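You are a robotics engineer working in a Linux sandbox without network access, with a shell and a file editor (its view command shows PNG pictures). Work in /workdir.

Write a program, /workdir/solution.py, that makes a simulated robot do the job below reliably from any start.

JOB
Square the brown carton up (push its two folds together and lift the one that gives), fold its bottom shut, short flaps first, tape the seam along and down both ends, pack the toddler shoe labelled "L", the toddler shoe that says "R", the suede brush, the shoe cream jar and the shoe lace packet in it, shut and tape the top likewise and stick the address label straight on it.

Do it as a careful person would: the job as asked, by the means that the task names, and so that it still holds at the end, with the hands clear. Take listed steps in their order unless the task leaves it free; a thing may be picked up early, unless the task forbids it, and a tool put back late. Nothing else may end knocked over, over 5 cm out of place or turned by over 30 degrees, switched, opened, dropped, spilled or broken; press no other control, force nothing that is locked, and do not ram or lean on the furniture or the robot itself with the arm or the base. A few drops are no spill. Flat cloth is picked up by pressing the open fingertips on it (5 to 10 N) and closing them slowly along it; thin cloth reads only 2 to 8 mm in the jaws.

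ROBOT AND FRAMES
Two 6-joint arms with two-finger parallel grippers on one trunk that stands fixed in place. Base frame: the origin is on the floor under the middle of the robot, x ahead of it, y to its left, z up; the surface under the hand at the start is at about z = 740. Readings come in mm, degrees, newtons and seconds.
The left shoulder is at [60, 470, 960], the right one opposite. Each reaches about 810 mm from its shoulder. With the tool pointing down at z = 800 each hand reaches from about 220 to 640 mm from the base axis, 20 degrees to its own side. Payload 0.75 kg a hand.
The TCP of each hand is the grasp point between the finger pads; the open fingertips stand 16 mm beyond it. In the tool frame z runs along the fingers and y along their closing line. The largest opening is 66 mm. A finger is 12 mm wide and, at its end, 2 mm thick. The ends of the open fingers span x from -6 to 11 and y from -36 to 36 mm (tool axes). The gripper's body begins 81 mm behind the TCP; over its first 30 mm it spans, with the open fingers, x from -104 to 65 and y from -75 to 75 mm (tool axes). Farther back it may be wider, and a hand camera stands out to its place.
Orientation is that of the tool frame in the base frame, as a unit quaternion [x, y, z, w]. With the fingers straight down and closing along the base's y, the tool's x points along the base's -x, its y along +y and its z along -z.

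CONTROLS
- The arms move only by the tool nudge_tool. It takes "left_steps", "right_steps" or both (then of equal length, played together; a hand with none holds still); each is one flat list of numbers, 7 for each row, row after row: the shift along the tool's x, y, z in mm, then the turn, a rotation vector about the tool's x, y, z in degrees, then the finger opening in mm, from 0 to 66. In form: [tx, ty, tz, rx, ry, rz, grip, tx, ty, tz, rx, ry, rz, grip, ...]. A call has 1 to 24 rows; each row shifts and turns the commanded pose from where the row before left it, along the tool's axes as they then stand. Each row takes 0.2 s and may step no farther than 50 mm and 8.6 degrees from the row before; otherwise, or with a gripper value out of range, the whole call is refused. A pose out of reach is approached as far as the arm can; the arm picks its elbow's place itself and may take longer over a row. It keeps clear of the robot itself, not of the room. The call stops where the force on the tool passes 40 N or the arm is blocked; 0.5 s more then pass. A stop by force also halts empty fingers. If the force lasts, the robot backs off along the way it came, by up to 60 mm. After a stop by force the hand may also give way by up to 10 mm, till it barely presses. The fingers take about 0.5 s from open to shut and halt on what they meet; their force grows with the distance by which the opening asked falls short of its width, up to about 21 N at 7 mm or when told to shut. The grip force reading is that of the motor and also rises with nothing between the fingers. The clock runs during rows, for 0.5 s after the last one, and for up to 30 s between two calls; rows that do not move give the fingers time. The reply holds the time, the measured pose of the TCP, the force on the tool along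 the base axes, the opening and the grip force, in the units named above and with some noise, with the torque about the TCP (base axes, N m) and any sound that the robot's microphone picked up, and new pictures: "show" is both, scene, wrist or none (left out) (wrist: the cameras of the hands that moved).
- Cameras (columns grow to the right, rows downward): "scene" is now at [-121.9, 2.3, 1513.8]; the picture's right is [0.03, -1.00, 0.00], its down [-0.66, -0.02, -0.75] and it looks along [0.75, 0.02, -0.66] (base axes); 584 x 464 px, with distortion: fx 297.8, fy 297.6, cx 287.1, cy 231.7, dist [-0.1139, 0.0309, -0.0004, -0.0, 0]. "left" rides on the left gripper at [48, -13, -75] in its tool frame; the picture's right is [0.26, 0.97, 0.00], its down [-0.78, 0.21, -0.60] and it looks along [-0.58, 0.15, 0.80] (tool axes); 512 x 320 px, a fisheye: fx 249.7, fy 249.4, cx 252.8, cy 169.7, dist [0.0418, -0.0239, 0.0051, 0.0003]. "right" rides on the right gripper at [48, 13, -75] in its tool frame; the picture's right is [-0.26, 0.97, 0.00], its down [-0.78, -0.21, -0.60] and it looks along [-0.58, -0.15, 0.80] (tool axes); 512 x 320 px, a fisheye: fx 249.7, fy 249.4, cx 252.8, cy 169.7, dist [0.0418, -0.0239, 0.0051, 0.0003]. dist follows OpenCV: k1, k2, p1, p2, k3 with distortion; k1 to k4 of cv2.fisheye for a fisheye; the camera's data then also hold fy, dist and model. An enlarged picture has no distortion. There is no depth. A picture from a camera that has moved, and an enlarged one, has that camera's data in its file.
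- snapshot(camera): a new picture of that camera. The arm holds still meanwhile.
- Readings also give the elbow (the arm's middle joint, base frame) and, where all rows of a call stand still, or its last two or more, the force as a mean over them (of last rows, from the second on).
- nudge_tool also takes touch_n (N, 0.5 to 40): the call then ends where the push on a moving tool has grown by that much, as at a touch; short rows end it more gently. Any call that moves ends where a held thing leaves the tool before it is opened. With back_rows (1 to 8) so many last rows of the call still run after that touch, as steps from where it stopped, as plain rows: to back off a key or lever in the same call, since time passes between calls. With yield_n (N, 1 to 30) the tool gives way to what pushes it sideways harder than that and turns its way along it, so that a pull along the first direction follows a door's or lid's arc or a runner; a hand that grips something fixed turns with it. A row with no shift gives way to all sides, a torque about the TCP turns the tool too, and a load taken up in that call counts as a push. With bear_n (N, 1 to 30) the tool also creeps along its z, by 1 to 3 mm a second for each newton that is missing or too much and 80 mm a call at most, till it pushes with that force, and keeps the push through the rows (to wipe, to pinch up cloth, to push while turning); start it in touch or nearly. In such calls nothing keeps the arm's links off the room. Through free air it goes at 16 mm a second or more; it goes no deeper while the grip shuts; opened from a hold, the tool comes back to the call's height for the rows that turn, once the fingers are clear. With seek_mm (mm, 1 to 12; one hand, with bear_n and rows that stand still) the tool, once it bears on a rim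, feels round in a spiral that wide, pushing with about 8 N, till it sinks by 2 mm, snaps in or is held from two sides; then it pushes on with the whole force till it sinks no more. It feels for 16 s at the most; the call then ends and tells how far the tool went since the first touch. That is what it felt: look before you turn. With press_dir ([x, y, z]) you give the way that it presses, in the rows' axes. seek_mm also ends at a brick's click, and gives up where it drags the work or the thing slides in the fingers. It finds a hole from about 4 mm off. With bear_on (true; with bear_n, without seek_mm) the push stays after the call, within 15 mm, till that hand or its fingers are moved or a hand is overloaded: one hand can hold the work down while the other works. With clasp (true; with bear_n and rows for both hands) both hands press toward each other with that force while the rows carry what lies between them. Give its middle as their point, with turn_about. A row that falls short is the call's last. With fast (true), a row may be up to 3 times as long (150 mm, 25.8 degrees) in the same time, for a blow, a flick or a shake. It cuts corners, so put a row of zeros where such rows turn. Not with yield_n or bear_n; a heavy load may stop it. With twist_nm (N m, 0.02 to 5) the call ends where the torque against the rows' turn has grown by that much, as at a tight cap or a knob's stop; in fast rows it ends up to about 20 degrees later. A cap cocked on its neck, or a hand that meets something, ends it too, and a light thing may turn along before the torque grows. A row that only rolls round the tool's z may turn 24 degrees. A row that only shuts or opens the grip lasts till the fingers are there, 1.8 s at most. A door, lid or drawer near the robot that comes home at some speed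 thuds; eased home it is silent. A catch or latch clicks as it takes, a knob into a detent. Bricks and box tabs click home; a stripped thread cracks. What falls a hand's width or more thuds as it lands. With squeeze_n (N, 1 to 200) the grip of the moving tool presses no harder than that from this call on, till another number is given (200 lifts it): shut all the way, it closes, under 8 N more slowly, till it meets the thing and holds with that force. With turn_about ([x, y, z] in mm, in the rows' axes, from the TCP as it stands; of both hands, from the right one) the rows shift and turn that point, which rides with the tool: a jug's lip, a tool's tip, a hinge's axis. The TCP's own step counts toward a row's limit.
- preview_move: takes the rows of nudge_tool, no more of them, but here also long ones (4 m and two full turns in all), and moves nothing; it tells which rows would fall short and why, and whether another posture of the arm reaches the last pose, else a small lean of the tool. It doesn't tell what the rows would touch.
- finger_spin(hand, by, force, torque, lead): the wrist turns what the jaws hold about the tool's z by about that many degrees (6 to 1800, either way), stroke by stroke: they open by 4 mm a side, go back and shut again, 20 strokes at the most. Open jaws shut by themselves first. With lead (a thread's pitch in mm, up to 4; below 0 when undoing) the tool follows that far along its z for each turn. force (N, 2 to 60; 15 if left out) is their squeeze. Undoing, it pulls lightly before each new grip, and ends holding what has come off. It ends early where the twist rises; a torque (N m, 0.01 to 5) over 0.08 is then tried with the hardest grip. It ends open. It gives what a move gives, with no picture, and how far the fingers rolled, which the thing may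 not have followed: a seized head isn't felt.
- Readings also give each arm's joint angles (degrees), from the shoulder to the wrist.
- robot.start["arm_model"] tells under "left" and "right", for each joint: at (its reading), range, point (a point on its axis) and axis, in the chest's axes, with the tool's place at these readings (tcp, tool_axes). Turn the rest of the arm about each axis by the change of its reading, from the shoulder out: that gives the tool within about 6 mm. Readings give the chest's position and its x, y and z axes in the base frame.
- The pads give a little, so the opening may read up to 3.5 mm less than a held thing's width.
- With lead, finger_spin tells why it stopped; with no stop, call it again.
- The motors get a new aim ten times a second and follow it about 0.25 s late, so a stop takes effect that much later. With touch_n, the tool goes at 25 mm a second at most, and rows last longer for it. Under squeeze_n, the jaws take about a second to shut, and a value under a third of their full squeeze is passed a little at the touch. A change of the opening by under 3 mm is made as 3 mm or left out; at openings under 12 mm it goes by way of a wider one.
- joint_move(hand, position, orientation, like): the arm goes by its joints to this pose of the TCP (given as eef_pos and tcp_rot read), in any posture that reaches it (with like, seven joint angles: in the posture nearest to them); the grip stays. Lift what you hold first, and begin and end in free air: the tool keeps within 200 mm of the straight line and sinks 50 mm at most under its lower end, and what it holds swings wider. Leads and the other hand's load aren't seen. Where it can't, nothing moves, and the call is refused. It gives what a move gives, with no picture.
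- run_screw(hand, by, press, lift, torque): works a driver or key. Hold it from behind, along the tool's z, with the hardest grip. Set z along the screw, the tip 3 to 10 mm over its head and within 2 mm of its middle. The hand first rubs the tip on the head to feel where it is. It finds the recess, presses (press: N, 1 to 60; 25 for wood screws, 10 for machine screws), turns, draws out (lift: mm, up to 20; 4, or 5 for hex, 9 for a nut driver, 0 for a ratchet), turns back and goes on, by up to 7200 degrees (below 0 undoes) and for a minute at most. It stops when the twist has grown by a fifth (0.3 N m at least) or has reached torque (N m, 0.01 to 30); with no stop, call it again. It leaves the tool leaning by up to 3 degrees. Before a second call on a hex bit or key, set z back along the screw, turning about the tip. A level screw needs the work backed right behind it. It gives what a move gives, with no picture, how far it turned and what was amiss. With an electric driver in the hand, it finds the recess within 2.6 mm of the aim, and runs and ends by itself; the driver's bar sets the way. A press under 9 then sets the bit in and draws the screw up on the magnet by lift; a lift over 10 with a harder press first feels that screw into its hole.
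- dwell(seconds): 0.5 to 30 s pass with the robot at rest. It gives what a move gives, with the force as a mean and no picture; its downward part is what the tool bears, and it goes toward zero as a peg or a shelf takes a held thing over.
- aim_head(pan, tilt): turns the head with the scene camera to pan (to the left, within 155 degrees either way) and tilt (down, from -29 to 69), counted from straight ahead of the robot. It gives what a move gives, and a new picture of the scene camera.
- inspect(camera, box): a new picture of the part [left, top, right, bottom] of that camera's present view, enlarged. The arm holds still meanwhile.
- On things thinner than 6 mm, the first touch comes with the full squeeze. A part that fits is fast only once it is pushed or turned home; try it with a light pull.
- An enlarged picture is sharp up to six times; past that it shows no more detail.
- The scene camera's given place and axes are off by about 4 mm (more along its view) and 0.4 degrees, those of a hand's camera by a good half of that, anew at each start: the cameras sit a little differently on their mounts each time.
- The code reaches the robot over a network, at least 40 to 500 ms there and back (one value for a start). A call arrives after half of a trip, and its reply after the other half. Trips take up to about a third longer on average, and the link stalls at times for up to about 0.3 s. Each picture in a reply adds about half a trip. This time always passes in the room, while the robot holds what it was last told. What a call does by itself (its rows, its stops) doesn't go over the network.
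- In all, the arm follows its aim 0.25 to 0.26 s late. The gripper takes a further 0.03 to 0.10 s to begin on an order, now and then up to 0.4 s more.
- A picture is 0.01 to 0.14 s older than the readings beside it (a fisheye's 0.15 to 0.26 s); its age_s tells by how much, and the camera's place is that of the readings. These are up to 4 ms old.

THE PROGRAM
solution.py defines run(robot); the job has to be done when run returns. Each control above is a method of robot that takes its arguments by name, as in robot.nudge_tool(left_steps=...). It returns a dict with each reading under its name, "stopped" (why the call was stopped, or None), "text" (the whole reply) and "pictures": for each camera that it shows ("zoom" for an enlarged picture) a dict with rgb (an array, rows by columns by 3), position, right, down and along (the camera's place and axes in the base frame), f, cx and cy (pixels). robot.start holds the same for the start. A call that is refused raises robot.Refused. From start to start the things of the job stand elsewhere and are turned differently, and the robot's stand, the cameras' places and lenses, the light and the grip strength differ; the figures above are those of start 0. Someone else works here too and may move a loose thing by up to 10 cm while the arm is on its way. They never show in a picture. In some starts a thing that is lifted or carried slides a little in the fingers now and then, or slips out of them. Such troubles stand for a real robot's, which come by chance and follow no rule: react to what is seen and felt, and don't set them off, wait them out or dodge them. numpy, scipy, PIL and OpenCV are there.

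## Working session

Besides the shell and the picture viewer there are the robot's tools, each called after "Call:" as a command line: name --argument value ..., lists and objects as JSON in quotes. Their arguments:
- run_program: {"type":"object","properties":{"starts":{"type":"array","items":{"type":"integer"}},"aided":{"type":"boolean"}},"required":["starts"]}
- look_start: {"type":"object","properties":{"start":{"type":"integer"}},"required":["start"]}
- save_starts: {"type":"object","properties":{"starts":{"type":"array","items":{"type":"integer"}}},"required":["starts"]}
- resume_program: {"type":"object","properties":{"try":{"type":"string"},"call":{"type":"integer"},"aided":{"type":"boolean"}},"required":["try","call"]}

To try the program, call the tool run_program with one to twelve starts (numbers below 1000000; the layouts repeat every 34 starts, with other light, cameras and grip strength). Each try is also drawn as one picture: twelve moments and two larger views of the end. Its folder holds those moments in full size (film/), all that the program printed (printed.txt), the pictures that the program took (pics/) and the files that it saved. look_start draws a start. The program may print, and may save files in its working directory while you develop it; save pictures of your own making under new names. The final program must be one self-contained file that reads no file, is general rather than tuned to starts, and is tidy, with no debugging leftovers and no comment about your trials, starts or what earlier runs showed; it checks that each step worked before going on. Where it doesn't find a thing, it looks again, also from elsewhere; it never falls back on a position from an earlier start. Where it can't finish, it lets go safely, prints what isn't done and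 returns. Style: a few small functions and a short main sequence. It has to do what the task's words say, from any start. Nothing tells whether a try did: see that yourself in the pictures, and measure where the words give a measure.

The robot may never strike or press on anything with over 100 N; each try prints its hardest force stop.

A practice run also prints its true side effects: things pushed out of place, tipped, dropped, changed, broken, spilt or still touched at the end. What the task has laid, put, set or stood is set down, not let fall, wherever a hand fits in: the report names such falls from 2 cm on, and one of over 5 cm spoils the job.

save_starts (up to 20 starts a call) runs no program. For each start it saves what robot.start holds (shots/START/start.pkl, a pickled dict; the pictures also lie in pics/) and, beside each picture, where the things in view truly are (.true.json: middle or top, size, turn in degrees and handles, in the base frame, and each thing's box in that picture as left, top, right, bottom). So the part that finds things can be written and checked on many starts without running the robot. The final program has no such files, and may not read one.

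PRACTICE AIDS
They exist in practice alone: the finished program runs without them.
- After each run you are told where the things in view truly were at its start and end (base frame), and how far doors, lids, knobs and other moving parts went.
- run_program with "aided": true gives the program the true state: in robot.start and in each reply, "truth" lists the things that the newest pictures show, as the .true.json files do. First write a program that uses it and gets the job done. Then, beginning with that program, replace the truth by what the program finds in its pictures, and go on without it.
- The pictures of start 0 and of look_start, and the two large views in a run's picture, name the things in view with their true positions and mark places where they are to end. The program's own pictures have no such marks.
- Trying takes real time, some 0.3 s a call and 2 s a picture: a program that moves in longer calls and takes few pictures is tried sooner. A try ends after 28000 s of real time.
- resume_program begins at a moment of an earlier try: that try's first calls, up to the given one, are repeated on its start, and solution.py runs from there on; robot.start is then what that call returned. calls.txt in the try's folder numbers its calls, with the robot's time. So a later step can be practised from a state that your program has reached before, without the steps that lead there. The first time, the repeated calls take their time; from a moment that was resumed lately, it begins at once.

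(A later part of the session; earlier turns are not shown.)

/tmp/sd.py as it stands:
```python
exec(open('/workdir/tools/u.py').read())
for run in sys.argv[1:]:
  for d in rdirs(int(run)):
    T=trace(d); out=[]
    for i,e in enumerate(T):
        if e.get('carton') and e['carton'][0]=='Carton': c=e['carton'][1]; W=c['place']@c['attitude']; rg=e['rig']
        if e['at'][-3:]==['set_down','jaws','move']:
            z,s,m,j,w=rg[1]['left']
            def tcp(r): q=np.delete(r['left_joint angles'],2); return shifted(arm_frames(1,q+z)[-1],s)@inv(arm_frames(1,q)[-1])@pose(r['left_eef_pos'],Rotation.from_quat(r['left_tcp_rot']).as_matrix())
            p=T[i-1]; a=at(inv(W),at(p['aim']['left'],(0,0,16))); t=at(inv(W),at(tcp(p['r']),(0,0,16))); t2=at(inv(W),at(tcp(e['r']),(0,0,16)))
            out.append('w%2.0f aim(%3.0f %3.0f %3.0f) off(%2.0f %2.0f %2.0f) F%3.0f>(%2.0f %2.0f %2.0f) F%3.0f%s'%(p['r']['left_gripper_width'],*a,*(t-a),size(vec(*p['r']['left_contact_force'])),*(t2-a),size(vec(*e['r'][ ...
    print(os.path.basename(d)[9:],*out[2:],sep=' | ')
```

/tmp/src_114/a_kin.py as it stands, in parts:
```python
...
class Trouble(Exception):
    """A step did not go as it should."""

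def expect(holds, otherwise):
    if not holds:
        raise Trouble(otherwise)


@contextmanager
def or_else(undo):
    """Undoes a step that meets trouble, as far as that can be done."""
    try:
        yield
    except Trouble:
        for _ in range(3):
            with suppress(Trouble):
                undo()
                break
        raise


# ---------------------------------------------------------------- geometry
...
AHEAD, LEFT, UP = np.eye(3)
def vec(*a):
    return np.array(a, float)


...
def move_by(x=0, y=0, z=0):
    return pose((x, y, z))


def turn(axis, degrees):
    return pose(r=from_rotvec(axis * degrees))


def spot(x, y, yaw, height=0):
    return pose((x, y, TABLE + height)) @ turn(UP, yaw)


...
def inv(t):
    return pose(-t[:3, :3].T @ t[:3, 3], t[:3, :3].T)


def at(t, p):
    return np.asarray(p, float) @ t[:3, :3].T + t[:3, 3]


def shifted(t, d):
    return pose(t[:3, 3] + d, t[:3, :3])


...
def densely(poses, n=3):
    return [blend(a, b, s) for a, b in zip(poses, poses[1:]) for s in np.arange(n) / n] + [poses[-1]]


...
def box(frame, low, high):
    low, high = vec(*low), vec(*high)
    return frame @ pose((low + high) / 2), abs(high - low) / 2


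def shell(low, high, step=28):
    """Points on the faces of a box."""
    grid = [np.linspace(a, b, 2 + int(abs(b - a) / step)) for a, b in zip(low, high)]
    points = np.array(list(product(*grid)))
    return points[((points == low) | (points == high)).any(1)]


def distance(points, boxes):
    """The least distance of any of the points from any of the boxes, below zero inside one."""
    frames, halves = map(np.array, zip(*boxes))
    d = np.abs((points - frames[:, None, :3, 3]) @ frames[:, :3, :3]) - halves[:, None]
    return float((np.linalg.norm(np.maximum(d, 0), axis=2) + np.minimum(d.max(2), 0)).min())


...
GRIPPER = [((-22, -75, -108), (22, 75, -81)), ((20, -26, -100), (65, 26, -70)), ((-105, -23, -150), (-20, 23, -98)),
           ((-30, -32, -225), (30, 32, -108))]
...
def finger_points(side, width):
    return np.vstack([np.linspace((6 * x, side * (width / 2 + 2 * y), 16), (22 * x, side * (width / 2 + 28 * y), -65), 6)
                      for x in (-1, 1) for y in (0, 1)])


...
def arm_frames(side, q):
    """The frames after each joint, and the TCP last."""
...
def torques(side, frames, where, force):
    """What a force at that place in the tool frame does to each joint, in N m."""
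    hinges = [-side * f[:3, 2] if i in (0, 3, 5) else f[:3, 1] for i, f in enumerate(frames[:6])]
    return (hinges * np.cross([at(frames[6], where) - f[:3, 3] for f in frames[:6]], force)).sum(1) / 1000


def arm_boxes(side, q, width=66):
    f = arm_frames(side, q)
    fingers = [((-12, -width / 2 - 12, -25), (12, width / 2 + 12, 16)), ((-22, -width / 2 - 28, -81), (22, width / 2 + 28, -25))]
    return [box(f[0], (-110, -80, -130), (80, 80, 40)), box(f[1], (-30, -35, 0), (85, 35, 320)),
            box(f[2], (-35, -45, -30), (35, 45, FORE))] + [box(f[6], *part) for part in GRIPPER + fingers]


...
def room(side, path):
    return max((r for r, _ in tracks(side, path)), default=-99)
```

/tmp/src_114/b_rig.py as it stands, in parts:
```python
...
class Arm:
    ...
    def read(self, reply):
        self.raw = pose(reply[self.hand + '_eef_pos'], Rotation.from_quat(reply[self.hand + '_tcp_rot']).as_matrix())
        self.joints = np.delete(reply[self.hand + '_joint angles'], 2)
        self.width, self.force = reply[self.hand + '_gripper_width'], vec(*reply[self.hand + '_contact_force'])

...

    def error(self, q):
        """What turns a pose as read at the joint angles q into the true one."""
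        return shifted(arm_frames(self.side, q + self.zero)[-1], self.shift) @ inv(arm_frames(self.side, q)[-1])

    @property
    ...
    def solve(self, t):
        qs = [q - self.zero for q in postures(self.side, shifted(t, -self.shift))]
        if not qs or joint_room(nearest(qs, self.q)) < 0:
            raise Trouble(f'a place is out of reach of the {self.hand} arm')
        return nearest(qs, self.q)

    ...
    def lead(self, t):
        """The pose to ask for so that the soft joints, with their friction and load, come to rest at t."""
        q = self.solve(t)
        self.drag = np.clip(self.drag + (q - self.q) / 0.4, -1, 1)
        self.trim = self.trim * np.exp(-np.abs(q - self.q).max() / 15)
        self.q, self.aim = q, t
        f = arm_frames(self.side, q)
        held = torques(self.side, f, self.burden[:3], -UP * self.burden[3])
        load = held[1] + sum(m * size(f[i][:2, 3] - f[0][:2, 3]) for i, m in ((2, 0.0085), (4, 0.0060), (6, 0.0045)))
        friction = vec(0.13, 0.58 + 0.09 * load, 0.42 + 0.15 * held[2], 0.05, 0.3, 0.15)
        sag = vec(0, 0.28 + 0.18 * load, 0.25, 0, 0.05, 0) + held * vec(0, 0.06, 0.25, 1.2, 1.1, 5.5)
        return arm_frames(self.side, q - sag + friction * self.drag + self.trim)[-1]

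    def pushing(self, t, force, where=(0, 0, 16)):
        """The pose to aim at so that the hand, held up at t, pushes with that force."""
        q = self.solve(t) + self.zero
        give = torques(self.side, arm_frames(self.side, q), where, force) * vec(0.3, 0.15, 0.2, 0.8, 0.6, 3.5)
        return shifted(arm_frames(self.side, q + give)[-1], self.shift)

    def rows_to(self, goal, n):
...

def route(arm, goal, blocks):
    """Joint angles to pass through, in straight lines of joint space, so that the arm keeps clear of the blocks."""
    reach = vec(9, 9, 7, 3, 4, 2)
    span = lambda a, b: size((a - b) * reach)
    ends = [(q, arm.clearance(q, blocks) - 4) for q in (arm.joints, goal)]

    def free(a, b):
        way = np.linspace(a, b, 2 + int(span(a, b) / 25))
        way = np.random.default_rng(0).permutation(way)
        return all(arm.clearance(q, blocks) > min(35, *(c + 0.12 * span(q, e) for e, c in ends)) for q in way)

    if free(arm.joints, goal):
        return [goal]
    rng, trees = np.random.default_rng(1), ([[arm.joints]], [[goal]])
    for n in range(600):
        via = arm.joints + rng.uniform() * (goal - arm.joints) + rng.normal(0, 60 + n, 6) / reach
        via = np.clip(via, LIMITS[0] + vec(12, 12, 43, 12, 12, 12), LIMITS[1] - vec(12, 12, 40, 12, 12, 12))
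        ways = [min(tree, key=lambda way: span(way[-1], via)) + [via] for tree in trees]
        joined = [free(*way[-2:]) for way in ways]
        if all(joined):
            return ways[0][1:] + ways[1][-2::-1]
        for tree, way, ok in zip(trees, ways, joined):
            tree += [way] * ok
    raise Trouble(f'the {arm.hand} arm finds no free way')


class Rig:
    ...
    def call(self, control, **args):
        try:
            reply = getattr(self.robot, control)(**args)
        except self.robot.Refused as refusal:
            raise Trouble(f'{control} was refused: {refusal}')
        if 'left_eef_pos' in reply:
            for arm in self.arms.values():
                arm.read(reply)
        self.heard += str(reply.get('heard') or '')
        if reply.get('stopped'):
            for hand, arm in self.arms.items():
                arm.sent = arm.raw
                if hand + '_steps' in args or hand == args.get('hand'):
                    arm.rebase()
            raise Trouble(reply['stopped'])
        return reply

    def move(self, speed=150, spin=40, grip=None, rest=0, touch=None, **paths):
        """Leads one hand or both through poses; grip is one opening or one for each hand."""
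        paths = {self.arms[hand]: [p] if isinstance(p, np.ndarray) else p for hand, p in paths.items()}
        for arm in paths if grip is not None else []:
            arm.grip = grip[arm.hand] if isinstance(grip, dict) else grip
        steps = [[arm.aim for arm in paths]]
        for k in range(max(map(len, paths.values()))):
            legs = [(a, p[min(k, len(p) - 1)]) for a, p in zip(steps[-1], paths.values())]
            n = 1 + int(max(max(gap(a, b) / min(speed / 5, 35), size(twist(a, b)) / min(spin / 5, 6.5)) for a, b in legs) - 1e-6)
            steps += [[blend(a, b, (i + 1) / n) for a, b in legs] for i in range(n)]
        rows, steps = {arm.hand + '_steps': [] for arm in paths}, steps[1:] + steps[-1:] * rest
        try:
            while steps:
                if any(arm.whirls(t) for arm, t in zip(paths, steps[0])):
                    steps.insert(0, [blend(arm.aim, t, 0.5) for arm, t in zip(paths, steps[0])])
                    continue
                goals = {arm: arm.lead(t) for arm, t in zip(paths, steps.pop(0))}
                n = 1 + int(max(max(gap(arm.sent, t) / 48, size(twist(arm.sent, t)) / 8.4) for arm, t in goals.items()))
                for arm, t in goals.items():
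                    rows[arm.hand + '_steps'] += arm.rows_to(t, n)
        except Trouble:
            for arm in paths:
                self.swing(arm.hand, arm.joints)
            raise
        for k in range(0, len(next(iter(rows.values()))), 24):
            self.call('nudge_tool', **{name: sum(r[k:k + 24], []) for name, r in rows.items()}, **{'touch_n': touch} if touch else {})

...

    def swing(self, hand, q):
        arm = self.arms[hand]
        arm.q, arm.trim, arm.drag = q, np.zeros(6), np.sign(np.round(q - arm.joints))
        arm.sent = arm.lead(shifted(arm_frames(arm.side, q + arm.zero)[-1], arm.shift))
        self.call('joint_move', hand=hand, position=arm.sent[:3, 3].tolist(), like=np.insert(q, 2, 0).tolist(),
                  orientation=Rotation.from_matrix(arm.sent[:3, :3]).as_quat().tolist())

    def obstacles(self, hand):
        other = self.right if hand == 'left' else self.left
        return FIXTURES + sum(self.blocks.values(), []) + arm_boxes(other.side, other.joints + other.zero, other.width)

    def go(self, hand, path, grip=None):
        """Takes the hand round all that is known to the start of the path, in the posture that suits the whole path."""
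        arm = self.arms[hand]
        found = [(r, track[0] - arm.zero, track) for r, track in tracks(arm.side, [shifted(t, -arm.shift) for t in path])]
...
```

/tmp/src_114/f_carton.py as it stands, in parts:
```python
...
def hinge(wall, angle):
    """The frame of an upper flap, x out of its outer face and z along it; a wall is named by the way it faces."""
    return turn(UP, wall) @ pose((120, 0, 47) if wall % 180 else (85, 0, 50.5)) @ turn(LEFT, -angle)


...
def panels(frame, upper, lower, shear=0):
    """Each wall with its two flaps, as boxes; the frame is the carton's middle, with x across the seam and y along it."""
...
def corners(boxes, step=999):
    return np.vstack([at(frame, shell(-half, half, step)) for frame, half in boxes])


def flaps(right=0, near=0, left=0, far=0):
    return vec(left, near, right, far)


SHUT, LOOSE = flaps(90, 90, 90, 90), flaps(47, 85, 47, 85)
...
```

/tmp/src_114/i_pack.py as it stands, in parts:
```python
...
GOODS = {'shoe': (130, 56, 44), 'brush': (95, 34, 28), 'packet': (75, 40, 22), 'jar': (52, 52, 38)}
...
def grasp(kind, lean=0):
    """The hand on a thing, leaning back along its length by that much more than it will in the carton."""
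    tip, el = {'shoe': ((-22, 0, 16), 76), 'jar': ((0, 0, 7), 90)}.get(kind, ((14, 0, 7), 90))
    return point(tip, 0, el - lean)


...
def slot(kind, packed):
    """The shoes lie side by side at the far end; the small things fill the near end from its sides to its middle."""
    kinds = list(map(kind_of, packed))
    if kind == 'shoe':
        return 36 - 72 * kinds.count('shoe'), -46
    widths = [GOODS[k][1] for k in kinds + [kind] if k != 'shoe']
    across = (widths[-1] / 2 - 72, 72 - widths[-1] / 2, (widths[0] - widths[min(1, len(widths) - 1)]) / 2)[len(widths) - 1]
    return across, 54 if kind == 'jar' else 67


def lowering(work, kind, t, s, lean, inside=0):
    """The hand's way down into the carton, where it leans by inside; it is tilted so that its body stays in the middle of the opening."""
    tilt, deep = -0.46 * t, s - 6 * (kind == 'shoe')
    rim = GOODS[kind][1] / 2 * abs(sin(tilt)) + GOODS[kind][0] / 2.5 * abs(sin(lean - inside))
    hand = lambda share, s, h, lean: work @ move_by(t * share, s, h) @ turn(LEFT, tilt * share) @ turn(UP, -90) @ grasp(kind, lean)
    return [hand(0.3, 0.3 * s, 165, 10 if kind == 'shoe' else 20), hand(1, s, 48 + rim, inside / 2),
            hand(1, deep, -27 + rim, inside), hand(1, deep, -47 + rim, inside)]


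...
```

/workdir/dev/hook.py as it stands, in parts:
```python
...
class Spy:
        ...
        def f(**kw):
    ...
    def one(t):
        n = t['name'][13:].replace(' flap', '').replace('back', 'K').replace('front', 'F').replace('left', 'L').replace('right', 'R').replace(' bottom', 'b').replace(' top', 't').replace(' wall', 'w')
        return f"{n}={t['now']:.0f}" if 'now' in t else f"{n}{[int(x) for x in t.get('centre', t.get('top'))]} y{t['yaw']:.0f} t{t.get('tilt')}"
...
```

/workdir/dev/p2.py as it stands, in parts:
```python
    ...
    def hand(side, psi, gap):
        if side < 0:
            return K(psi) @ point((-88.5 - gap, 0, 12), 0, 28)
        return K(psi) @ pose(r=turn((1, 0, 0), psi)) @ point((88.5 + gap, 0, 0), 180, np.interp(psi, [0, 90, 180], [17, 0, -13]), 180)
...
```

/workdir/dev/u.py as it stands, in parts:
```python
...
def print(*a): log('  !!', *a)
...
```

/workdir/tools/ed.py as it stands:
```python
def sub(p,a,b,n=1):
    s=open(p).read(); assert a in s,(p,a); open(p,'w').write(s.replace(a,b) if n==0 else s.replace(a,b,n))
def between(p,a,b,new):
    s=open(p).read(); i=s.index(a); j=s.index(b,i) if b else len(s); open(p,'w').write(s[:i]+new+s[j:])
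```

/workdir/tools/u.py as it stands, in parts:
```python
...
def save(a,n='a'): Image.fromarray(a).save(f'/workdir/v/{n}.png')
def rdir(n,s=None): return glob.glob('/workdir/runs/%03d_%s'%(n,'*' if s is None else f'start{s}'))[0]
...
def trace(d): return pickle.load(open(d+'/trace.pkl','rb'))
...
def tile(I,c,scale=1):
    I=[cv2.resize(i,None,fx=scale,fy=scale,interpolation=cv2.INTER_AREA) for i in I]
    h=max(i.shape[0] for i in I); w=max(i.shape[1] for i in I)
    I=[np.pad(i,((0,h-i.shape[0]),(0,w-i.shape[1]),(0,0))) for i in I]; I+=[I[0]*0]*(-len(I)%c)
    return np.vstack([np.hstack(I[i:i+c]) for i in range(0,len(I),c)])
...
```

```bash
cd /workdir && cat > solution.py <<'E'
def run(robot):
    r = robot.inspect(camera='scene', box=[200, 150, 380, 300])
    print([(t['name'], t.get('centre'), t.get('tilt'), t.get('now')) for t in r.get('truth', [])])
    robot.snapshot(camera='left')
    robot.snapshot(camera='right')
E
grep -n "UPRIGHT\|^LID\|ON_FLAPS" src/f_carton.py | head -5; sed -n 1,50p src/f_carton.py
```

```text
6:ON_FLAPS, UPRIGHT, LID = 137, 52, 54


# ---------------------------------------------------------------- the carton

LYING = move_by(z=88.5) @ turn(LEFT, -90)
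ON_FLAPS, UPRIGHT, LID = 137, 52, 54
FAR, NEAR, STARTED = 270, 90, 42


def hinge(wall, angle):
    """The frame of an upper flap, x out of its outer face and z along it; a wall is named by the way it faces."""
    return turn(UP, wall) @ pose((120, 0, 47) if wall % 180 else (85, 0, 50.5)) @ turn(LEFT, -angle)


def on_flap(wall, angle, up, along=0, off=5):
    return at(hinge(wall, angle), (off, along, up))


def panels(frame, upper, lower, shear=0):
    """Each wall with its two flaps, as boxes; the frame is the carton's middle, with x across the seam and y along it."""
    parts = []
    for wall, high, low in zip((0, 90, 180, 270), upper, lower):
        out, half, length = (120, 85, 82.5) if wall % 180 else (85, 120, 86.4)
        pivot = move_by(y=120 * sin(wall))
        side = frame @ (pivot @ turn(UP, shear) @ inv(pivot) if wall % 180 else pose(85 * cos(wall) * vec(cos(shear) - 1, sin(shear), 0)))
        parts.append(box(side @ turn(UP, wall), (out, -half - 2, -50.5), (out + 3.5, half + 2, 50.5)))
        for flap in (hinge(wall, high), turn(UP, wall) @ turn(AHEAD, 180) @ turn(UP, -wall) @ hinge(wall, low)):
            parts.append(box(side @ flap, (0, 2.8 - half, 0), (3.5, half - 2.8, length)))
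    return parts


def corners(boxes, step=999):
    return np.vstack([at(frame, shell(-half, half, step)) for frame, half in boxes])


def flaps(right=0, near=0, left=0, far=0):
    return vec(left, near, right, far)


SHUT, LOOSE = flaps(90, 90, 90, 90), flaps(47, 85, 47, 85)


def covered(eye, points, boxes, beyond=-5):
    """Which of the points, carried that far along their rays, lie behind one of the boxes."""
    frames, halves = map(np.array, zip(*boxes))
    start = ((eye - frames[:, None, :3, 3]) @ frames[:, :3, :3])
    far = np.linalg.norm(points - eye, axis=1)
    ray = ((points - eye) / far[:, None]) @ frames[:, :3, :3] + 1e-9
    ends = np.sort([(s * (halves[:, None] - 0.3) - start) / ray for s in (1, -1)], axis=0)
    return ((ends[0].max(2) < ends[1].min(2)) & (ends[0].max(2) < far + beyond)).any(0)
```

Call:
resume_program --try "114_start1036" --call 321 --aided true

```text
start 1036: the program ran to its end; ended at 535 s after 3 calls; force stops 0; side effects: pc cream is still touched; picture: runs/115_start1036/film.png
truly, at the start (base frame, mm): brown carton middle [389.0, 17.0, 742.0], turned -92.0 degrees; toddler shoe middle [383.0, 346.0, 762.0], turned -18.0 degrees; brown carton inside top [344.0, 18.0, 828.0], turned -92.0 degrees; toddler shoe middle [383.0, 211.0, 762.0], turned 157.0 degrees; suede brush middle [559.0, 191.0, 754.0], turned -103.0 degrees; shoe cream jar middle [645.0, 308.0, 759.0], turned -124.0 degrees; shoe lace packet middle [527.0, 397.0, 751.0], turned 84.0 degrees; address label middle [558.0, -517.0, 815.0], turned -120.0 degrees; brown carton back bottom flap middle [288.0, -150.0, 752.0], turned to 0.0 degrees (shut 90.0, open 0.0); brown carton front bottom flap middle [295.0, 20.0, 742.0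], turned to 0.0 degrees (shut 90.0, open 0.0); brown carton back wall middle [382.0, -153.0, 752.0], turned to 178.0 degrees (shut 90.0, open 0.0); brown carton left bottom flap middle [300.0, 55.0, 749.0], turned to 0.0 degrees (shut 90.0, open 0.0); brown carton left wall middle [390.0, 52.0, 749.0], turned to 2.0 degrees (shut 90.0, open 0.0); brown carton back top flap middle [476.0, -157.0, 752.0], turned to 0.0 degrees (shut 90.0, open 0.0); brown carton front top flap middle [483.0, 13.0, 742.0], turned to 0.0 degrees (shut 90.0, open 0.0); brown carton left top flap middle [480.0, 48.0, 749.0], turned to 0.0 degrees (shut 90.0, open 0.0)
truly, at the end (base frame, mm): brown carton middle [345.0, -86.0, 792.0], turned 153.0 degrees; toddler shoe middle [446.0, 2.0, 769.0], turned -32.0 degrees; toddler shoe middle [412.0, -58.0, 769.0], turned 151.0 degrees; suede brush middle [300.0, -20.0, 761.0], turned 154.0 degrees; shoe cream jar middle [353.0, 53.0, 795.0], turned 73.0 degrees; address label middle [558.0, -517.0, 815.0], turned -120.0 degrees; brown carton back wall middle [418.0, 72.0, 792.0], turned to 92.3 degrees (shut 90.0, open 0.0); brown carton right bottom flap middle [312.0, 30.0, 746.0], turned to 89.9 degrees (shut 90.0, open 0.0); brown carton back bottom flap middle [399.0, 34.0, 742.0], turned to 90.1 degrees (shut 90.0, open 0.0); brown carton right wall middle [273.0, 49.0, 792.0], turned to 87.7 degrees (shut 90.0, open 0.0); brown carton back top flap middle [418.0, 71.0, 886.0], turned to 1.0 degrees (shut 90.0, open 0.0); brown carton front bottom flap middle [365.0, -47.0, 742.0], turned to 90.1 degrees (shut 90.0, open 0.0); brown carton right top flap middle [273.0, 48.0, 882.0], turned to -0.0 degrees (shut 90.0, open 0.0); brown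 carton left bottom flap middle [451.0, -44.0, 746.0], turned to 89.8 degrees (shut 90.0, open 0.0); brown carton front top flap middle [345.0, -86.0, 886.0], turned to -0.8 degrees (shut 90.0, open 0.0); brown carton left wall middle [491.0, -62.0, 792.0], turned to 87.7 degrees (shut 90.0, open 0.0)
truly, parts that move: brown carton back bottom flap turns from 90 (shut) to 0 (open) degrees: 0 at the start, -2.6 to 90.3 on the way, 90.1 at the end; brown carton front bottom flap turns from 90 (shut) to 0 (open) degrees: 0 at the start, -1.9 to 90.3 on the way, 90.1 at the end; brown carton back wall turns from 90 (shut) to 0 (open) degrees: 178 at the start, 83.3 to 178 on the way, 92.3 at the end; brown carton left bottom flap turns from 90 (shut) to 0 (open) degrees: 0 at the start, 0 to 118.2 on the way, 89.8 at the end; brown carton left wall turns from 90 (shut) to 0 (open) degrees: 2 at the start, 2 to 96.7 on the way, 87.7 at the end; brown carton back top flap turns from 90 (shut) to 0 (open) degrees: 0 at the start, -0.6 to 6.1 on the way, 1 at the end; brown carton front top flap turns from 90 (shut) to 0 (open) degrees: 0 at the start, -3.3 to 3.1 on the way, -0.8 at the end; brown carton left top flap turns from 90 (shut) to 0 (open) degrees: 0 at the start, 0 to 0.2 on the way, 0.1 at the end
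[('brown carton', [345.0, -86.0, 792.0], 90, None), ('toddler shoe', [446.0, 2.0, 769.0], 0, None), ('brown carton inside', None, None, None), ('toddler shoe', [412.0, -58.0, 769.0], 0, None), ('suede brush', [300.0, -20.0, 761.0], 0, None), ('shoe cream jar', [353.0, 53.0, 796.0], 23, None), ('shoe lace packet', [527.0, 397.0, 751.0], 0, None), ('address label', [558.0, -517.0, 815.0], 0, None), ('brown carton back wall', [418.0, 72.0, 792.0], None, 92.3), ('brown carton right bottom flap', [312.0, 30.0, 746.0], None, 89.9), ('brown carton back bottom flap', [399.0, 34.0, 742.0], None, 90.1), ('brown carton right wall', [273.0, 49.0, 792.0], None, 87.7), ('brown carton back top flap', [418.0, 71.0, 886.0], None, 1.0), ('brown carton front bottom flap', [365.0, -47.0, 742.0], None, 90.1), ('brown carton right top flap', [273.0, 48.0, 882.0], None, -0.0), ('brown carton left bottom flap', [451.0, -44.0, 746.0], None, 89.8)]
```

```bash
cd /workdir && ls runs/115_start1036/pics | tail -8; python3 - <<'E'
exec(open('/workdir/tools/u.py').read())
fs=sorted(glob.glob('runs/115_start1036/pics/*.png'))[-3:]
save(tile([np.array(Image.open(f).convert('RGB')) for f in fs[:2]],2))
E
```

```text
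368_zoom.json
368_zoom.png
369_left.json
369_left.png
370_right.json
370_right.png
```

View /workdir/v/a.png

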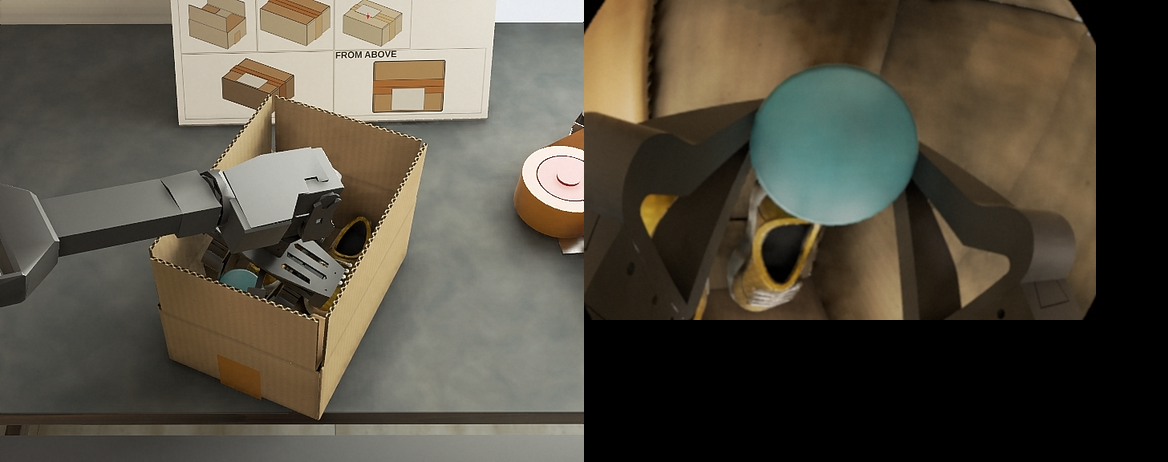

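```bash
cd /workdir && cat > /tmp/q2.py <<'E'
exec(open('/workdir/tools/u.py').read())
d=rdir(114,1036); T=trace(d)
for e in T:
    if e.get('carton') and e['n']<=321: c=e['carton'][1]; rg=e['rig']
    if e['n'] in (320,321,322):
        z,s,m,j,w=rg[1]['left']; W=c['place']@c['attitude']; P=panels(W,flaps(),SHUT)
        for nm,q in (('is',np.delete(e['r']['left_joint angles'],2)),('aim',e['q']['left'])):
            B=arm_boxes(1,q+z,50); f=arm_frames(1,q+z)
            print(e['n'],nm,q,'tcp',at(inv(W),f[6][:3,3]+s),'wrist',at(inv(W),f[4][:3,3]+s),'elbow',at(inv(W),f[2][:3,3]+s))
            print('   ',[ (round(min(ds:=[distance(corners([b],6)+s,[p]) for p in P])),int(np.argmin(ds))) for b in B[2:]])
E
python3 /tmp/q2.py; python3 /tmp/sd.py 113 114 | cut -c1-260
```

```text
320 is [ 59.7  47.8  53.4 -11.9  94.3  33.3] tcp [38.2 53.  80. ] wrist [-33.6  39.3 266.2] elbow [129.8 283.6 326.3]
    [(97, 7), (19, 7), (13, 4), (67, 10), (61, 4), (6, 1), (6, 1)]
320 aim [ 59.8  47.7  53.3 -12.   94.4  33.5] tcp [37.7 53.  81.5] wrist [-34.3  39.9 267.6] elbow [129.6 284.  326.8]
    [(98, 7), (19, 7), (14, 4), (68, 10), (62, 4), (7, 1), (6, 1)]
321 is [ 59.2  52.9  51.  -11.4  91.4  37.3] tcp [35.  43.  41.6] wrist [-34.9  28.5 228.4] elbow [124.7 271.5 302.4]
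    [(60, 7), (9, 1), (16, 4), (49, 10), (45, 7), (9, 0), (7, 1)]
321 aim [ 59.   56.4  51.5 -10.   90.5  34.5] tcp [37.7 51.9  6.4] wrist [-33.8  25.8 191.3] elbow [121.5 264.6 285.4]
    [(29, 7), (5, 1), (13, 4), (48, 10), (35, 7), (6, 0), (6, 0)]
322 is [ 59.3  52.9  50.9 -11.3  91.2  37.7] tcp [33.3 42.6 41.7] wrist [-35.8  28.9 228.9] elbow [124.3 271.8 302.4]
    [(60, 7), (9, 7), (16, 4), (49, 10), (44, 7), (11, 0), (9, 1)]
322 aim [ 59.   56.4  51.5 -10.   90.5  34.5] tcp [37.7 51.9  6.4] wrist [-33.8  25.8 191.3] elbow [121.5 264.6 285.4]
    [(29, 7), (5, 1), (13, 4), (48, 10), (35, 7), (6, 0), (6, 0)]
1003
1021 | w31 aim(-52  53 -33) off( 1 -0  1) F  7>( 0 -0  0) F  5  | w38 aim( 49  53 -32) off(-1  1  1) F  7>(-1  1  1) F  8  | w49 aim( -3  54 -38) off( 0 -2  2) F  6>(-1 -1  2) F  3 
1025 | w31 aim(-52  53 -30) off( 1  1 -1) F  3>(-0  2 -2) F  4  | w49 aim( 43  54 -31) off( 0  1 -1) F  3>( 0  1 -2) F  5  | w38 aim( -8  53 -31) off(-3  0  7) F 14>(-1  2 -1) F  8 
1027 | w33 aim(-52  53 -33) off( 1  2 -2) F  8>(-1  2 -1) F  5  | w49 aim( 43  54 -31) off(-1 -0 -1) F  3>( 0  2 -3) F  2  | w38 aim( -8  53 -31) off(-4 -2  6) F  9>(-2 -0 -0) F  3 
1029 | w33 aim(-52  53 -30) off( 0  0 -0) F  4>( 0 -0 -0) F  6  | w49 aim( 43  54 -31) off( 0  1 -0) F  3>( 0  0 -1) F  4  | w38 aim( -8  53 -39) off(-2  1 -1) F  5>(-2  1 -2) F  5 
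1032 | w31 aim(-52  53 -33) off(-3 -14 30) F 29>( 0  0 -2) F  8  | w49 aim( 43  54 -31) off( 1 -0  2) F  5>( 1  1 -1) F  6  | w38 aim( -8  53 -31) off(-2 -2  7) F  8>( 0  0 -2) F  6 
1003 | w38 aim( 49  53 -32) off(-0  3  1) F  8>(-1  1 -1) F  3  | w52 aim(-31 -30 -24) off( 1 -2  1) F  8>(-0 -2  1) F 13  | w31 aim(  6  53 -39) off(-2 -5 11) F  9>(-1 -3  5) F  6 
1034 | w33 aim(-52  53 -33) off( 0 -1  0) F 12>( 1 -1 -0) F  6  | w49 aim( 43  54 -31) off( 1  0 -0) F  2>( 1 -0 -1) F  3  | w38 aim( -8  53 -39) off(-2 -0  3) F  4>(-2  0  2) F  3 
1036 | w33 aim(-52  53 -33) off( 1 -1  3) F  6>( 0 -2  2) F  5 
1038 | w49 aim(-43  54 -31) off(-0  1 -1) F  4>( 0  1 -1) F  3  | w38 aim( 49  53 -32) off( 0  0  3) F 10>( 0  0  1) F  8  | w33 aim(  6  53 -39) off( 1 -1  1) F  8>( 0  1 -1) F  7 
1039
1040 | w33 aim(-52  53 -33) off(-1 -2  2) F  7>(-1 -3  2) F  3  | w48 aim( 43  54 -31) off( 1  0 -0) F  3>( 2  0 -0) F  9  | w38 aim( -8  53 -39) off(-0  0  2) F  9>(-0  0  0) F  6 
1041 | w33 aim(-52  53 -33) off( 1 -0  1) F  6>( 1 -0  1) F  1  | w49 aim( 43  54 -31) off(-1  1 -1) F  5>(-1  0 -1) F  9  | w38 aim( -8  53 -39) off(-2  2  0) F  6>(-3  2 -0) F  2 
1042 | w31 aim(-52  53 -33) off( 1  1 -1) F  3>( 1  1 -1) F  4  | w48 aim( 43  54 -31) off( 0  0  1) F  2>( 1  1 -0) F  4  | w38 aim( -8  53 -39) off(-4 -4 12) F 15>(-3 -3  3) F  5 
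```

```bash
cd /workdir && cat tools/ed.py && cat > /tmp/e1.py <<'E'
exec(open('/workdir/tools/ed.py').read())
sub('a_kin.py','''def expect(holds''','''class Refusal(Trouble):
    """A move cannot be made, and the arm has not stirred."""


def expect(holds''')
sub('b_rig.py','''            raise Trouble(f'a place is out of reach of the {self.hand} arm')''','''            raise Refusal(f'a place is out of reach of the {self.hand} arm')''')
sub('b_rig.py','''    def error(self, q):
        """What turns a pose as read at the joint angles q into the true one."""
        return shifted(arm_frames(self.side, q + self.zero)[-1], self.shift) @ inv(arm_frames(self.side, q)[-1])
''','''    def placed(self, q):
        return shifted(arm_frames(self.side, q + self.zero)[-1], self.shift)

    def error(self, q):
        """What turns a pose as read at the joint angles q into the true one."""
        return self.placed(q) @ inv(arm_frames(self.side, q)[-1])
''')
sub('b_rig.py','''        q = self.solve(t) + self.zero
        give = torques(self.side, arm_frames(self.side, q), where, force) * vec(0.3, 0.15, 0.2, 0.8, 0.6, 3.5)
        return shifted(arm_frames(self.side, q + give)[-1], self.shift)
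''','''        q = self.solve(t)
        return self.placed(q + torques(self.side, arm_frames(self.side, q + self.zero), where, force) * vec(0.3, 0.15, 0.2, 0.8, 0.6, 3.5))
''')
sub('b_rig.py','''def route(arm, goal''','''@contextmanager
def tentatively(*arms):
    """Forgets what the arms were about to be told if the move is refused."""
    before = [dict(vars(arm)) for arm in arms]
    try:
        yield
    except Refusal:
        for arm, was in zip(arms, before):
            vars(arm).update(was)
        raise


def route(arm, goal''')
sub('b_rig.py','''            raise Trouble(f'{control} was refused''','''            raise Refusal(f'{control} was refused''')
sub('b_rig.py','''        try:
            while steps:''','''        with tentatively(*paths):
            while steps:''')
sub('b_rig.py','''        except Trouble:
            for arm in paths:
                self.swing(arm.hand, arm.joints)
            raise
''','')
between('b_rig.py','    def swing(self','    def obstacles','''    def swing(self, hand, q):
        """Moves the arm by its joints; if the robot refuses that, the hand is led along the same way."""
        arm = self.arms[hand]
        try:
            with tentatively(arm):
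                arm.q, arm.trim, arm.drag = q, np.zeros(6), np.sign(np.round(q - arm.joints))
                arm.sent = arm.lead(arm.placed(q))
                self.call('joint_move', hand=hand, position=arm.sent[:3, 3].tolist(), like=np.insert(q, 2, 0).tolist(),
                          orientation=Rotation.from_matrix(arm.sent[:3, :3]).as_quat().tolist())
        except Refusal:
            self.move(**{hand: [arm.placed(between) for between in np.linspace(arm.joints, q, 24)]})
            expect(np.abs(arm.joints - q).max() < 15, f'the {hand} arm has not taken up its posture')

''')
E
python3 /tmp/e1.py; grep -n "swing" src/*.py; sed -n '/def swing/,/def obstacles/p' src/b_rig.py
```

```text
def sub(p,a,b,n=1):
    s=open(p).read(); assert a in s,(p,a); open(p,'w').write(s.replace(a,b) if n==0 else s.replace(a,b,n))
def between(p,a,b,new):
    s=open(p).read(); i=s.index(a); j=s.index(b,i) if b else len(s); open(p,'w').write(s[:i]+new+s[j:])
src/b_rig.py:168:                self.swing(arm.hand, arm.joints)
src/b_rig.py:186:    def swing(self, hand, q):
src/b_rig.py:207:                self.swing(hand, q)
    def swing(self, hand, q):
        arm = self.arms[hand]
        arm.q, arm.trim, arm.drag = q, np.zeros(6), np.sign(np.round(q - arm.joints))
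        arm.sent = arm.lead(shifted(arm_frames(arm.side, q + arm.zero)[-1], arm.shift))
        self.call('joint_move', hand=hand, position=arm.sent[:3, 3].tolist(), like=np.insert(q, 2, 0).tolist(),
                  orientation=Rotation.from_matrix(arm.sent[:3, :3]).as_quat().tolist())

    def obstacles(self, hand):Traceback (most recent call last):
  File "/tmp/e1.py", line 2, in <module>
    sub('a_kin.py','''def expect(holds''','''class Refusal(Trouble):
    ~~~^^^^^^^^^^^^^^^^^^^^^^^^^^^^^^^^^^^^^^^^^^^^^^^^^^^^^^^^^^^^^
        """A move cannot be made, and the arm has not stirred."""
        ^^^^^^^^^^^^^^^^^^^^^^^^^^^^^^^^^^^^^^^^^^^^^^^^^^^^^^^^^
    
    
    
    
    def expect(holds''')
    ^^^^^^^^^^^^^^^^^^^^
  File "<string>", line 2, in sub
FileNotFoundError: [Errno 2] No such file or directory: 'a_kin.py'
```

```bash
cd /workdir && cat > /tmp/q3.py <<'E'
exec(open('/workdir/tools/u.py').read())
W=spot(380,-10,63,52); P=panels(W,flaps(),SHUT)
parts=dict(bar=GRIPPER[0],cam=GRIPPER[1],mot=GRIPPER[2],wr=GRIPPER[3])
for kind,t,s in (('shoe',36,-46),('shoe',-36,-46),('brush',-55,67),('brush',55,67),('jar',46,54),('jar',-46,54),('packet',52,67),('jar',-3,54),('brush',6,67)):
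  for lean,ins in ((0,0),(-15,-15)) if kind!='shoe' else ((0,0),):
    way=lowering(W,kind,t,s,lean,ins); D=densely(way,12)
    o=[]
    for n,p in list(parts.items())+[('fing',None)]:
        pts=shell(*p,5) if p else np.vstack([finger_points(x,GOODS[kind][1]) for x in (1,-1)])
        ds=[[distance(at(h,pts),[q]) for q in P] for h in D]; i,j=np.unravel_index(np.argmin(ds),np.shape(ds))
        # ledge: the margin to the top edges of the flaps
        E=[box(W@hinge(w,0),(0,-(85 if w%180 else 120),(82.5 if w%180 else 86.4)-1),(3.5,(85 if w%180 else 120),82.5 if w%180 else 86.4)) for w in (0,90,180,270)]
        es=[[distance(at(h,pts),[q]) for q in E] for h in D]; k,l=np.unravel_index(np.argmin(es),np.shape(es))
        o.append('%s %3.0f(p%d @%d) e%3.0f(%s @%d)'%(n,ds[i][j],j,i,es[k][l],'LNRF'[l],k))
    print(kind,t,lean,'|'.join(o),'room %d'%room(1,way))
E
python3 /tmp/q3.py
```

```text
shoe 36 0 bar   7(p1 @19) e  7(L @19)|cam  48(p1 @19) e 48(L @13)|mot  16(p10 @24) e 16(F @24)|wr  34(p7 @36) e 34(R @36)|fing  16(p11 @36) e 21(L @15) room 11
shoe -36 0 bar   7(p7 @20) e  7(R @19)|cam  48(p7 @15) e 48(R @13)|mot  16(p10 @26) e 16(F @26)|wr  34(p1 @36) e 34(L @36)|fing  16(p11 @36) e 21(R @15) room 18
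brush -55 0 bar   7(p7 @20) e  7(R @19)|cam   2(p4 @16) e  2(N @16)|mot  45(p1 @23) e 45(L @22)|wr  19(p1 @36) e 19(L @36)|fing   5(p5 @36) e 25(R @12) room 22
brush -55 -15 bar   3(p7 @24) e  4(R @18)|cam  15(p4 @13) e 15(N @13)|mot  29(p10 @24) e 30(F @23)|wr  19(p1 @36) e 19(L @36)|fing   4(p5 @36) e 23(R @12) room 11
brush 55 0 bar   7(p1 @20) e  7(L @19)|cam   2(p4 @16) e  2(N @16)|mot  45(p7 @23) e 45(R @22)|wr  19(p7 @36) e 19(R @36)|fing   5(p5 @36) e 25(L @12) room 14
brush 55 -15 bar   3(p1 @24) e  4(L @18)|cam  15(p4 @13) e 15(N @13)|mot  29(p10 @24) e 30(F @23)|wr  19(p7 @36) e 19(R @36)|fing   4(p5 @36) e 23(L @12) room -5
jar 46 0 bar   7(p1 @20) e  7(L @19)|cam   1(p4 @16) e  1(N @19)|mot  47(p7 @24) e 47(R @24)|wr  27(p7 @36) e 27(R @36)|fing   6(p5 @36) e 19(L @13) room 16
jar 46 -15 bar   3(p1 @24) e  5(L @18)|cam  15(p4 @14) e 15(N @14)|mot  30(p10 @24) e 30(F @24)|wr  27(p7 @36) e 27(R @36)|fing   4(p5 @36) e 18(L @12) room -1
jar -46 0 bar   7(p7 @20) e  7(R @19)|cam   1(p4 @17) e  1(N @16)|mot  47(p1 @24) e 47(L @24)|wr  27(p1 @36) e 27(L @36)|fing   6(p5 @36) e 19(R @13) room 23
jar -46 -15 bar   3(p7 @24) e  5(R @18)|cam  15(p4 @14) e 15(N @14)|mot  30(p10 @24) e 30(F @24)|wr  27(p1 @36) e 27(L @36)|fing   4(p5 @36) e 18(R @12) room 12
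packet 52 0 bar   7(p1 @20) e  7(L @19)|cam   2(p4 @18) e  2(N @15)|mot  46(p7 @23) e 46(R @23)|wr  22(p7 @36) e 22(R @36)|fing   6(p5 @36) e 23(L @12) room 14
packet 52 -15 bar   3(p1 @24) e  4(L @18)|cam  15(p4 @13) e 15(N @13)|mot  29(p10 @24) e 30(F @23)|wr  22(p7 @36) e 22(R @36)|fing   4(p5 @36) e 22(L @12) room -4
jar -3 0 bar  10(p7 @15) e 10(R @15)|cam   1(p4 @19) e  1(N @14)|mot  61(p1 @30) e 61(L @30)|wr  36(p4 @20) e 36(N @20)|fing   7(p5 @36) e 30(R @12) room 21
jar -3 -15 bar   9(p7 @24) e  9(R @14)|cam  16(p4 @15) e 16(N @15)|mot  30(p10 @24) e 32(F @23)|wr  52(p1 @36) e 52(L @36)|fing   5(p5 @36) e 30(R @12) room 8
brush 6 0 bar   9(p1 @16) e  9(L @15)|cam   2(p4 @18) e  2(N @18)|mot  60(p7 @30) e 60(R @29)|wr  37(p4 @25) e 37(N @29)|fing   7(p5 @36) e 38(L @12) room 20
brush 6 -15 bar   9(p1 @24) e  9(L @15)|cam  17(p4 @15) e 17(N @15)|mot  29(p10 @24) e 31(F @23)|wr  50(p7 @36) e 50(R @36)|fing   5(p5 @36) e 38(L @12) room 7
```

```bash
cd /workdir/src && python3 /tmp/e1.py; cd ..; grep -n "swing" src/*.py; cat > /tmp/e2.py <<'E'
exec(open('/workdir/tools/ed.py').read())
sub('i_pack.py',"((14, 0, 7), 90))","((19, 0, 7), 90))")
sub('i_pack.py',"return across, 54 if kind == 'jar' else 67","return across, 49 if kind == 'jar' else 67")
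sub('i_pack.py',"tilt, deep = -0.46 * t,","tilt, deep = (0.003 * inside - 0.47) * t,")
sub('i_pack.py',"""    hand = lambda share, s, h, lean: work @ move_by(t * share, s, h) @ turn(LEFT, tilt * share) @ turn(UP, -90) @ grasp(kind, lean)
    return [hand(0.3, 0.3 * s, 165, 10 if kind == 'shoe' else 20), hand(1, s, 48 + rim, inside / 2),
            hand(1, deep, -27 + rim, inside), hand(1, deep, -47 + rim, inside)]""",
"""    keys = [(0.3 * t, 0.3 * s, 165, 0.3 * tilt, 10 if kind == 'shoe' else 20), (0.92 * t, s, 48 + rim, tilt, inside / 2),
            (t, deep, rim - 27, tilt, inside), (t, deep, rim - 47, tilt, inside)]
    return [work @ move_by(*key[:3]) @ turn(LEFT, key[3]) @ turn(UP, -90) @ grasp(kind, key[4]) for key in keys]""")
E
cd src; python3 /tmp/e2.py; cd ..; sed -i 's/,46,54)/,46,49)/; s/,-46,54)/,-46,49)/; s/,-3,54)/,-3,49)/' /tmp/q3.py; python3 /tmp/q3.py
```

```text
src/b_rig.py:196:    def swing(self, hand, q):
src/b_rig.py:223:                self.swing(hand, q)
shoe 36 0 bar   7(p7 @17) e  7(R @17)|cam  48(p1 @24) e 51(L @14)|mot  16(p10 @24) e 16(F @24)|wr  33(p7 @36) e 33(R @36)|fing  16(p11 @36) e 24(L @16) room 10
shoe -36 0 bar   7(p1 @17) e  7(L @17)|cam  48(p7 @24) e 51(R @14)|mot  16(p10 @24) e 16(F @24)|wr  33(p1 @36) e 33(L @36)|fing  16(p11 @36) e 24(R @16) room 18
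brush -55 0 bar   8(p7 @24) e 10(R @19)|cam   7(p4 @22) e  7(N @17)|mot  43(p1 @22) e 43(L @22)|wr  17(p1 @36) e 17(L @36)|fing   5(p5 @36) e 29(R @11) room 22
brush -55 -15 bar   7(p1 @12) e  7(L @12)|cam  19(p4 @12) e 19(N @12)|mot  24(p10 @24) e 26(F @23)|wr   8(p1 @36) e  8(L @36)|fing   4(p5 @36) e 31(R @11) room 11
brush 55 0 bar   8(p1 @24) e 10(L @19)|cam   7(p4 @23) e  7(N @14)|mot  43(p7 @22) e 43(R @22)|wr  17(p7 @36) e 17(R @36)|fing   5(p5 @36) e 29(L @11) room 13
brush 55 -15 bar   7(p7 @12) e  7(R @12)|cam  19(p4 @12) e 19(N @12)|mot  24(p10 @24) e 26(F @23)|wr   8(p7 @36) e  8(R @36)|fing   4(p5 @36) e 31(L @11) room -99
jar 46 0 bar   8(p1 @24) e  9(L @19)|cam   6(p4 @18) e  6(N @19)|mot  46(p7 @23) e 46(R @23)|wr  26(p7 @36) e 26(R @36)|fing   6(p5 @36) e 23(L @13) room 14
jar 46 -15 bar   6(p7 @14) e  6(R @14)|cam  19(p4 @13) e 19(N @13)|mot  25(p10 @24) e 26(F @24)|wr  18(p7 @36) e 18(R @36)|fing   4(p5 @36) e 25(L @11) room -14
jar -46 0 bar   8(p7 @24) e  9(R @19)|cam   6(p4 @21) e  6(N @18)|mot  46(p1 @23) e 46(L @23)|wr  26(p1 @36) e 26(L @36)|fing   6(p5 @36) e 23(R @13) room 22
jar -46 -15 bar   6(p1 @14) e  6(L @14)|cam  19(p4 @13) e 19(N @13)|mot  25(p10 @24) e 26(F @24)|wr  18(p1 @36) e 18(L @36)|fing   4(p5 @36) e 25(R @11) room 11
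packet 52 0 bar   8(p1 @24) e 10(L @19)|cam   7(p4 @22) e  7(N @19)|mot  44(p7 @22) e 44(R @22)|wr  20(p7 @36) e 20(R @36)|fing   6(p5 @36) e 27(L @11) room 13
packet 52 -15 bar   6(p7 @13) e  6(R @13)|cam  20(p4 @12) e 20(N @12)|mot  24(p10 @24) e 25(F @23)|wr  12(p7 @36) e 12(R @36)|fing   4(p5 @36) e 29(L @11) room -99
jar -3 0 bar  10(p7 @24) e 10(R @15)|cam   6(p4 @23) e  6(N @14)|mot  61(p1 @30) e 61(L @30)|wr  41(p4 @23) e 41(N @20)|fing   7(p5 @36) e 30(R @12) room 20
jar -3 -15 bar   9(p1 @19) e  9(L @19)|cam  21(p4 @15) e 21(N @15)|mot  25(p10 @24) e 27(F @23)|wr  51(p1 @36) e 51(L @36)|fing   5(p5 @36) e 31(R @12) room 7
brush 6 0 bar   9(p1 @24) e 10(R @18)|cam   7(p4 @23) e  7(N @16)|mot  60(p7 @30) e 60(R @29)|wr  42(p4 @23) e 42(N @23)|fing   7(p5 @36) e 39(L @12) room 19
brush 6 -15 bar   9(p7 @19) e  9(R @18)|cam  22(p4 @15) e 22(N @15)|mot  24(p10 @24) e 26(F @23)|wr  49(p7 @36) e 49(R @36)|fing   5(p5 @36) e 39(L @12) room 5
```

```bash
cd /workdir && sed -i 's/(0.003 \* inside - 0.47) \* t/-0.47 * t/; s/(0.92 \* t, s, 48/(0.93 * t, s, 48/' src/i_pack.py && python3 /tmp/q3.py | cut -c1-75,140-
```

```text
shoe 36 0 bar   7(p7 @18) e  7(R @17)|cam  48(p1 @24) e 51(L @14)|mot  16(p e 23(L @16) room 10
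shoe -36 0 bar   7(p1 @18) e  7(L @17)|cam  48(p7 @24) e 51(R @14)|mot  16() e 23(R @16) room 18
brush -55 0 bar   8(p7 @24) e 10(R @19)|cam   7(p4 @21) e  7(N @17)|mot  43 e 29(R @11) room 22
brush -55 -15 bar   4(p7 @24) e  7(R @18)|cam  19(p4 @12) e 19(N @12)|mot  36) e 28(R @12) room 10
brush 55 0 bar   8(p1 @24) e 10(L @19)|cam   7(p4 @20) e  7(N @15)|mot  43(e 29(L @11) room 13
brush 55 -15 bar   4(p1 @24) e  7(L @18)|cam  19(p4 @12) e 19(N @12)|mot  26) e 28(L @12) room -14
jar 46 0 bar   8(p1 @24) e  9(L @19)|cam   6(p4 @20) e  6(N @19)|mot  46(p723(L @13) room 14
jar 46 -15 bar   4(p1 @24) e  7(L @18)|cam  20(p4 @14) e 20(N @14)|mot  25( e 22(L @15) room -7
jar -46 0 bar   8(p7 @24) e  9(R @19)|cam   6(p4 @15) e  6(N @15)|mot  46(p 23(R @13) room 22
jar -46 -15 bar   4(p7 @24) e  7(R @18)|cam  20(p4 @14) e 20(N @14)|mot  25) e 22(R @15) room 11
packet 52 0 bar   8(p1 @24) e  9(L @19)|cam   7(p4 @23) e  7(N @20)|mot  44 e 27(L @11) room 13
packet 52 -15 bar   4(p1 @24) e  7(L @18)|cam  20(p4 @13) e 20(N @13)|mot  36) e 26(L @12) room -12
jar -3 0 bar  10(p7 @24) e 10(R @15)|cam   6(p4 @22) e  6(N @14)|mot  61(p130(R @12) room 20
jar -3 -15 bar   9(p7 @24) e 10(R @14)|cam  21(p4 @15) e 21(N @15)|mot  25( e 30(R @12) room 7
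brush 6 0 bar   9(p1 @24) e 10(L @15)|cam   7(p4 @16) e  7(N @16)|mot  60(p 39(L @12) room 19
brush 6 -15 bar   9(p1 @24) e  9(L @15)|cam  22(p4 @15) e 22(N @15)|mot  24) e 39(L @12) room 5
```

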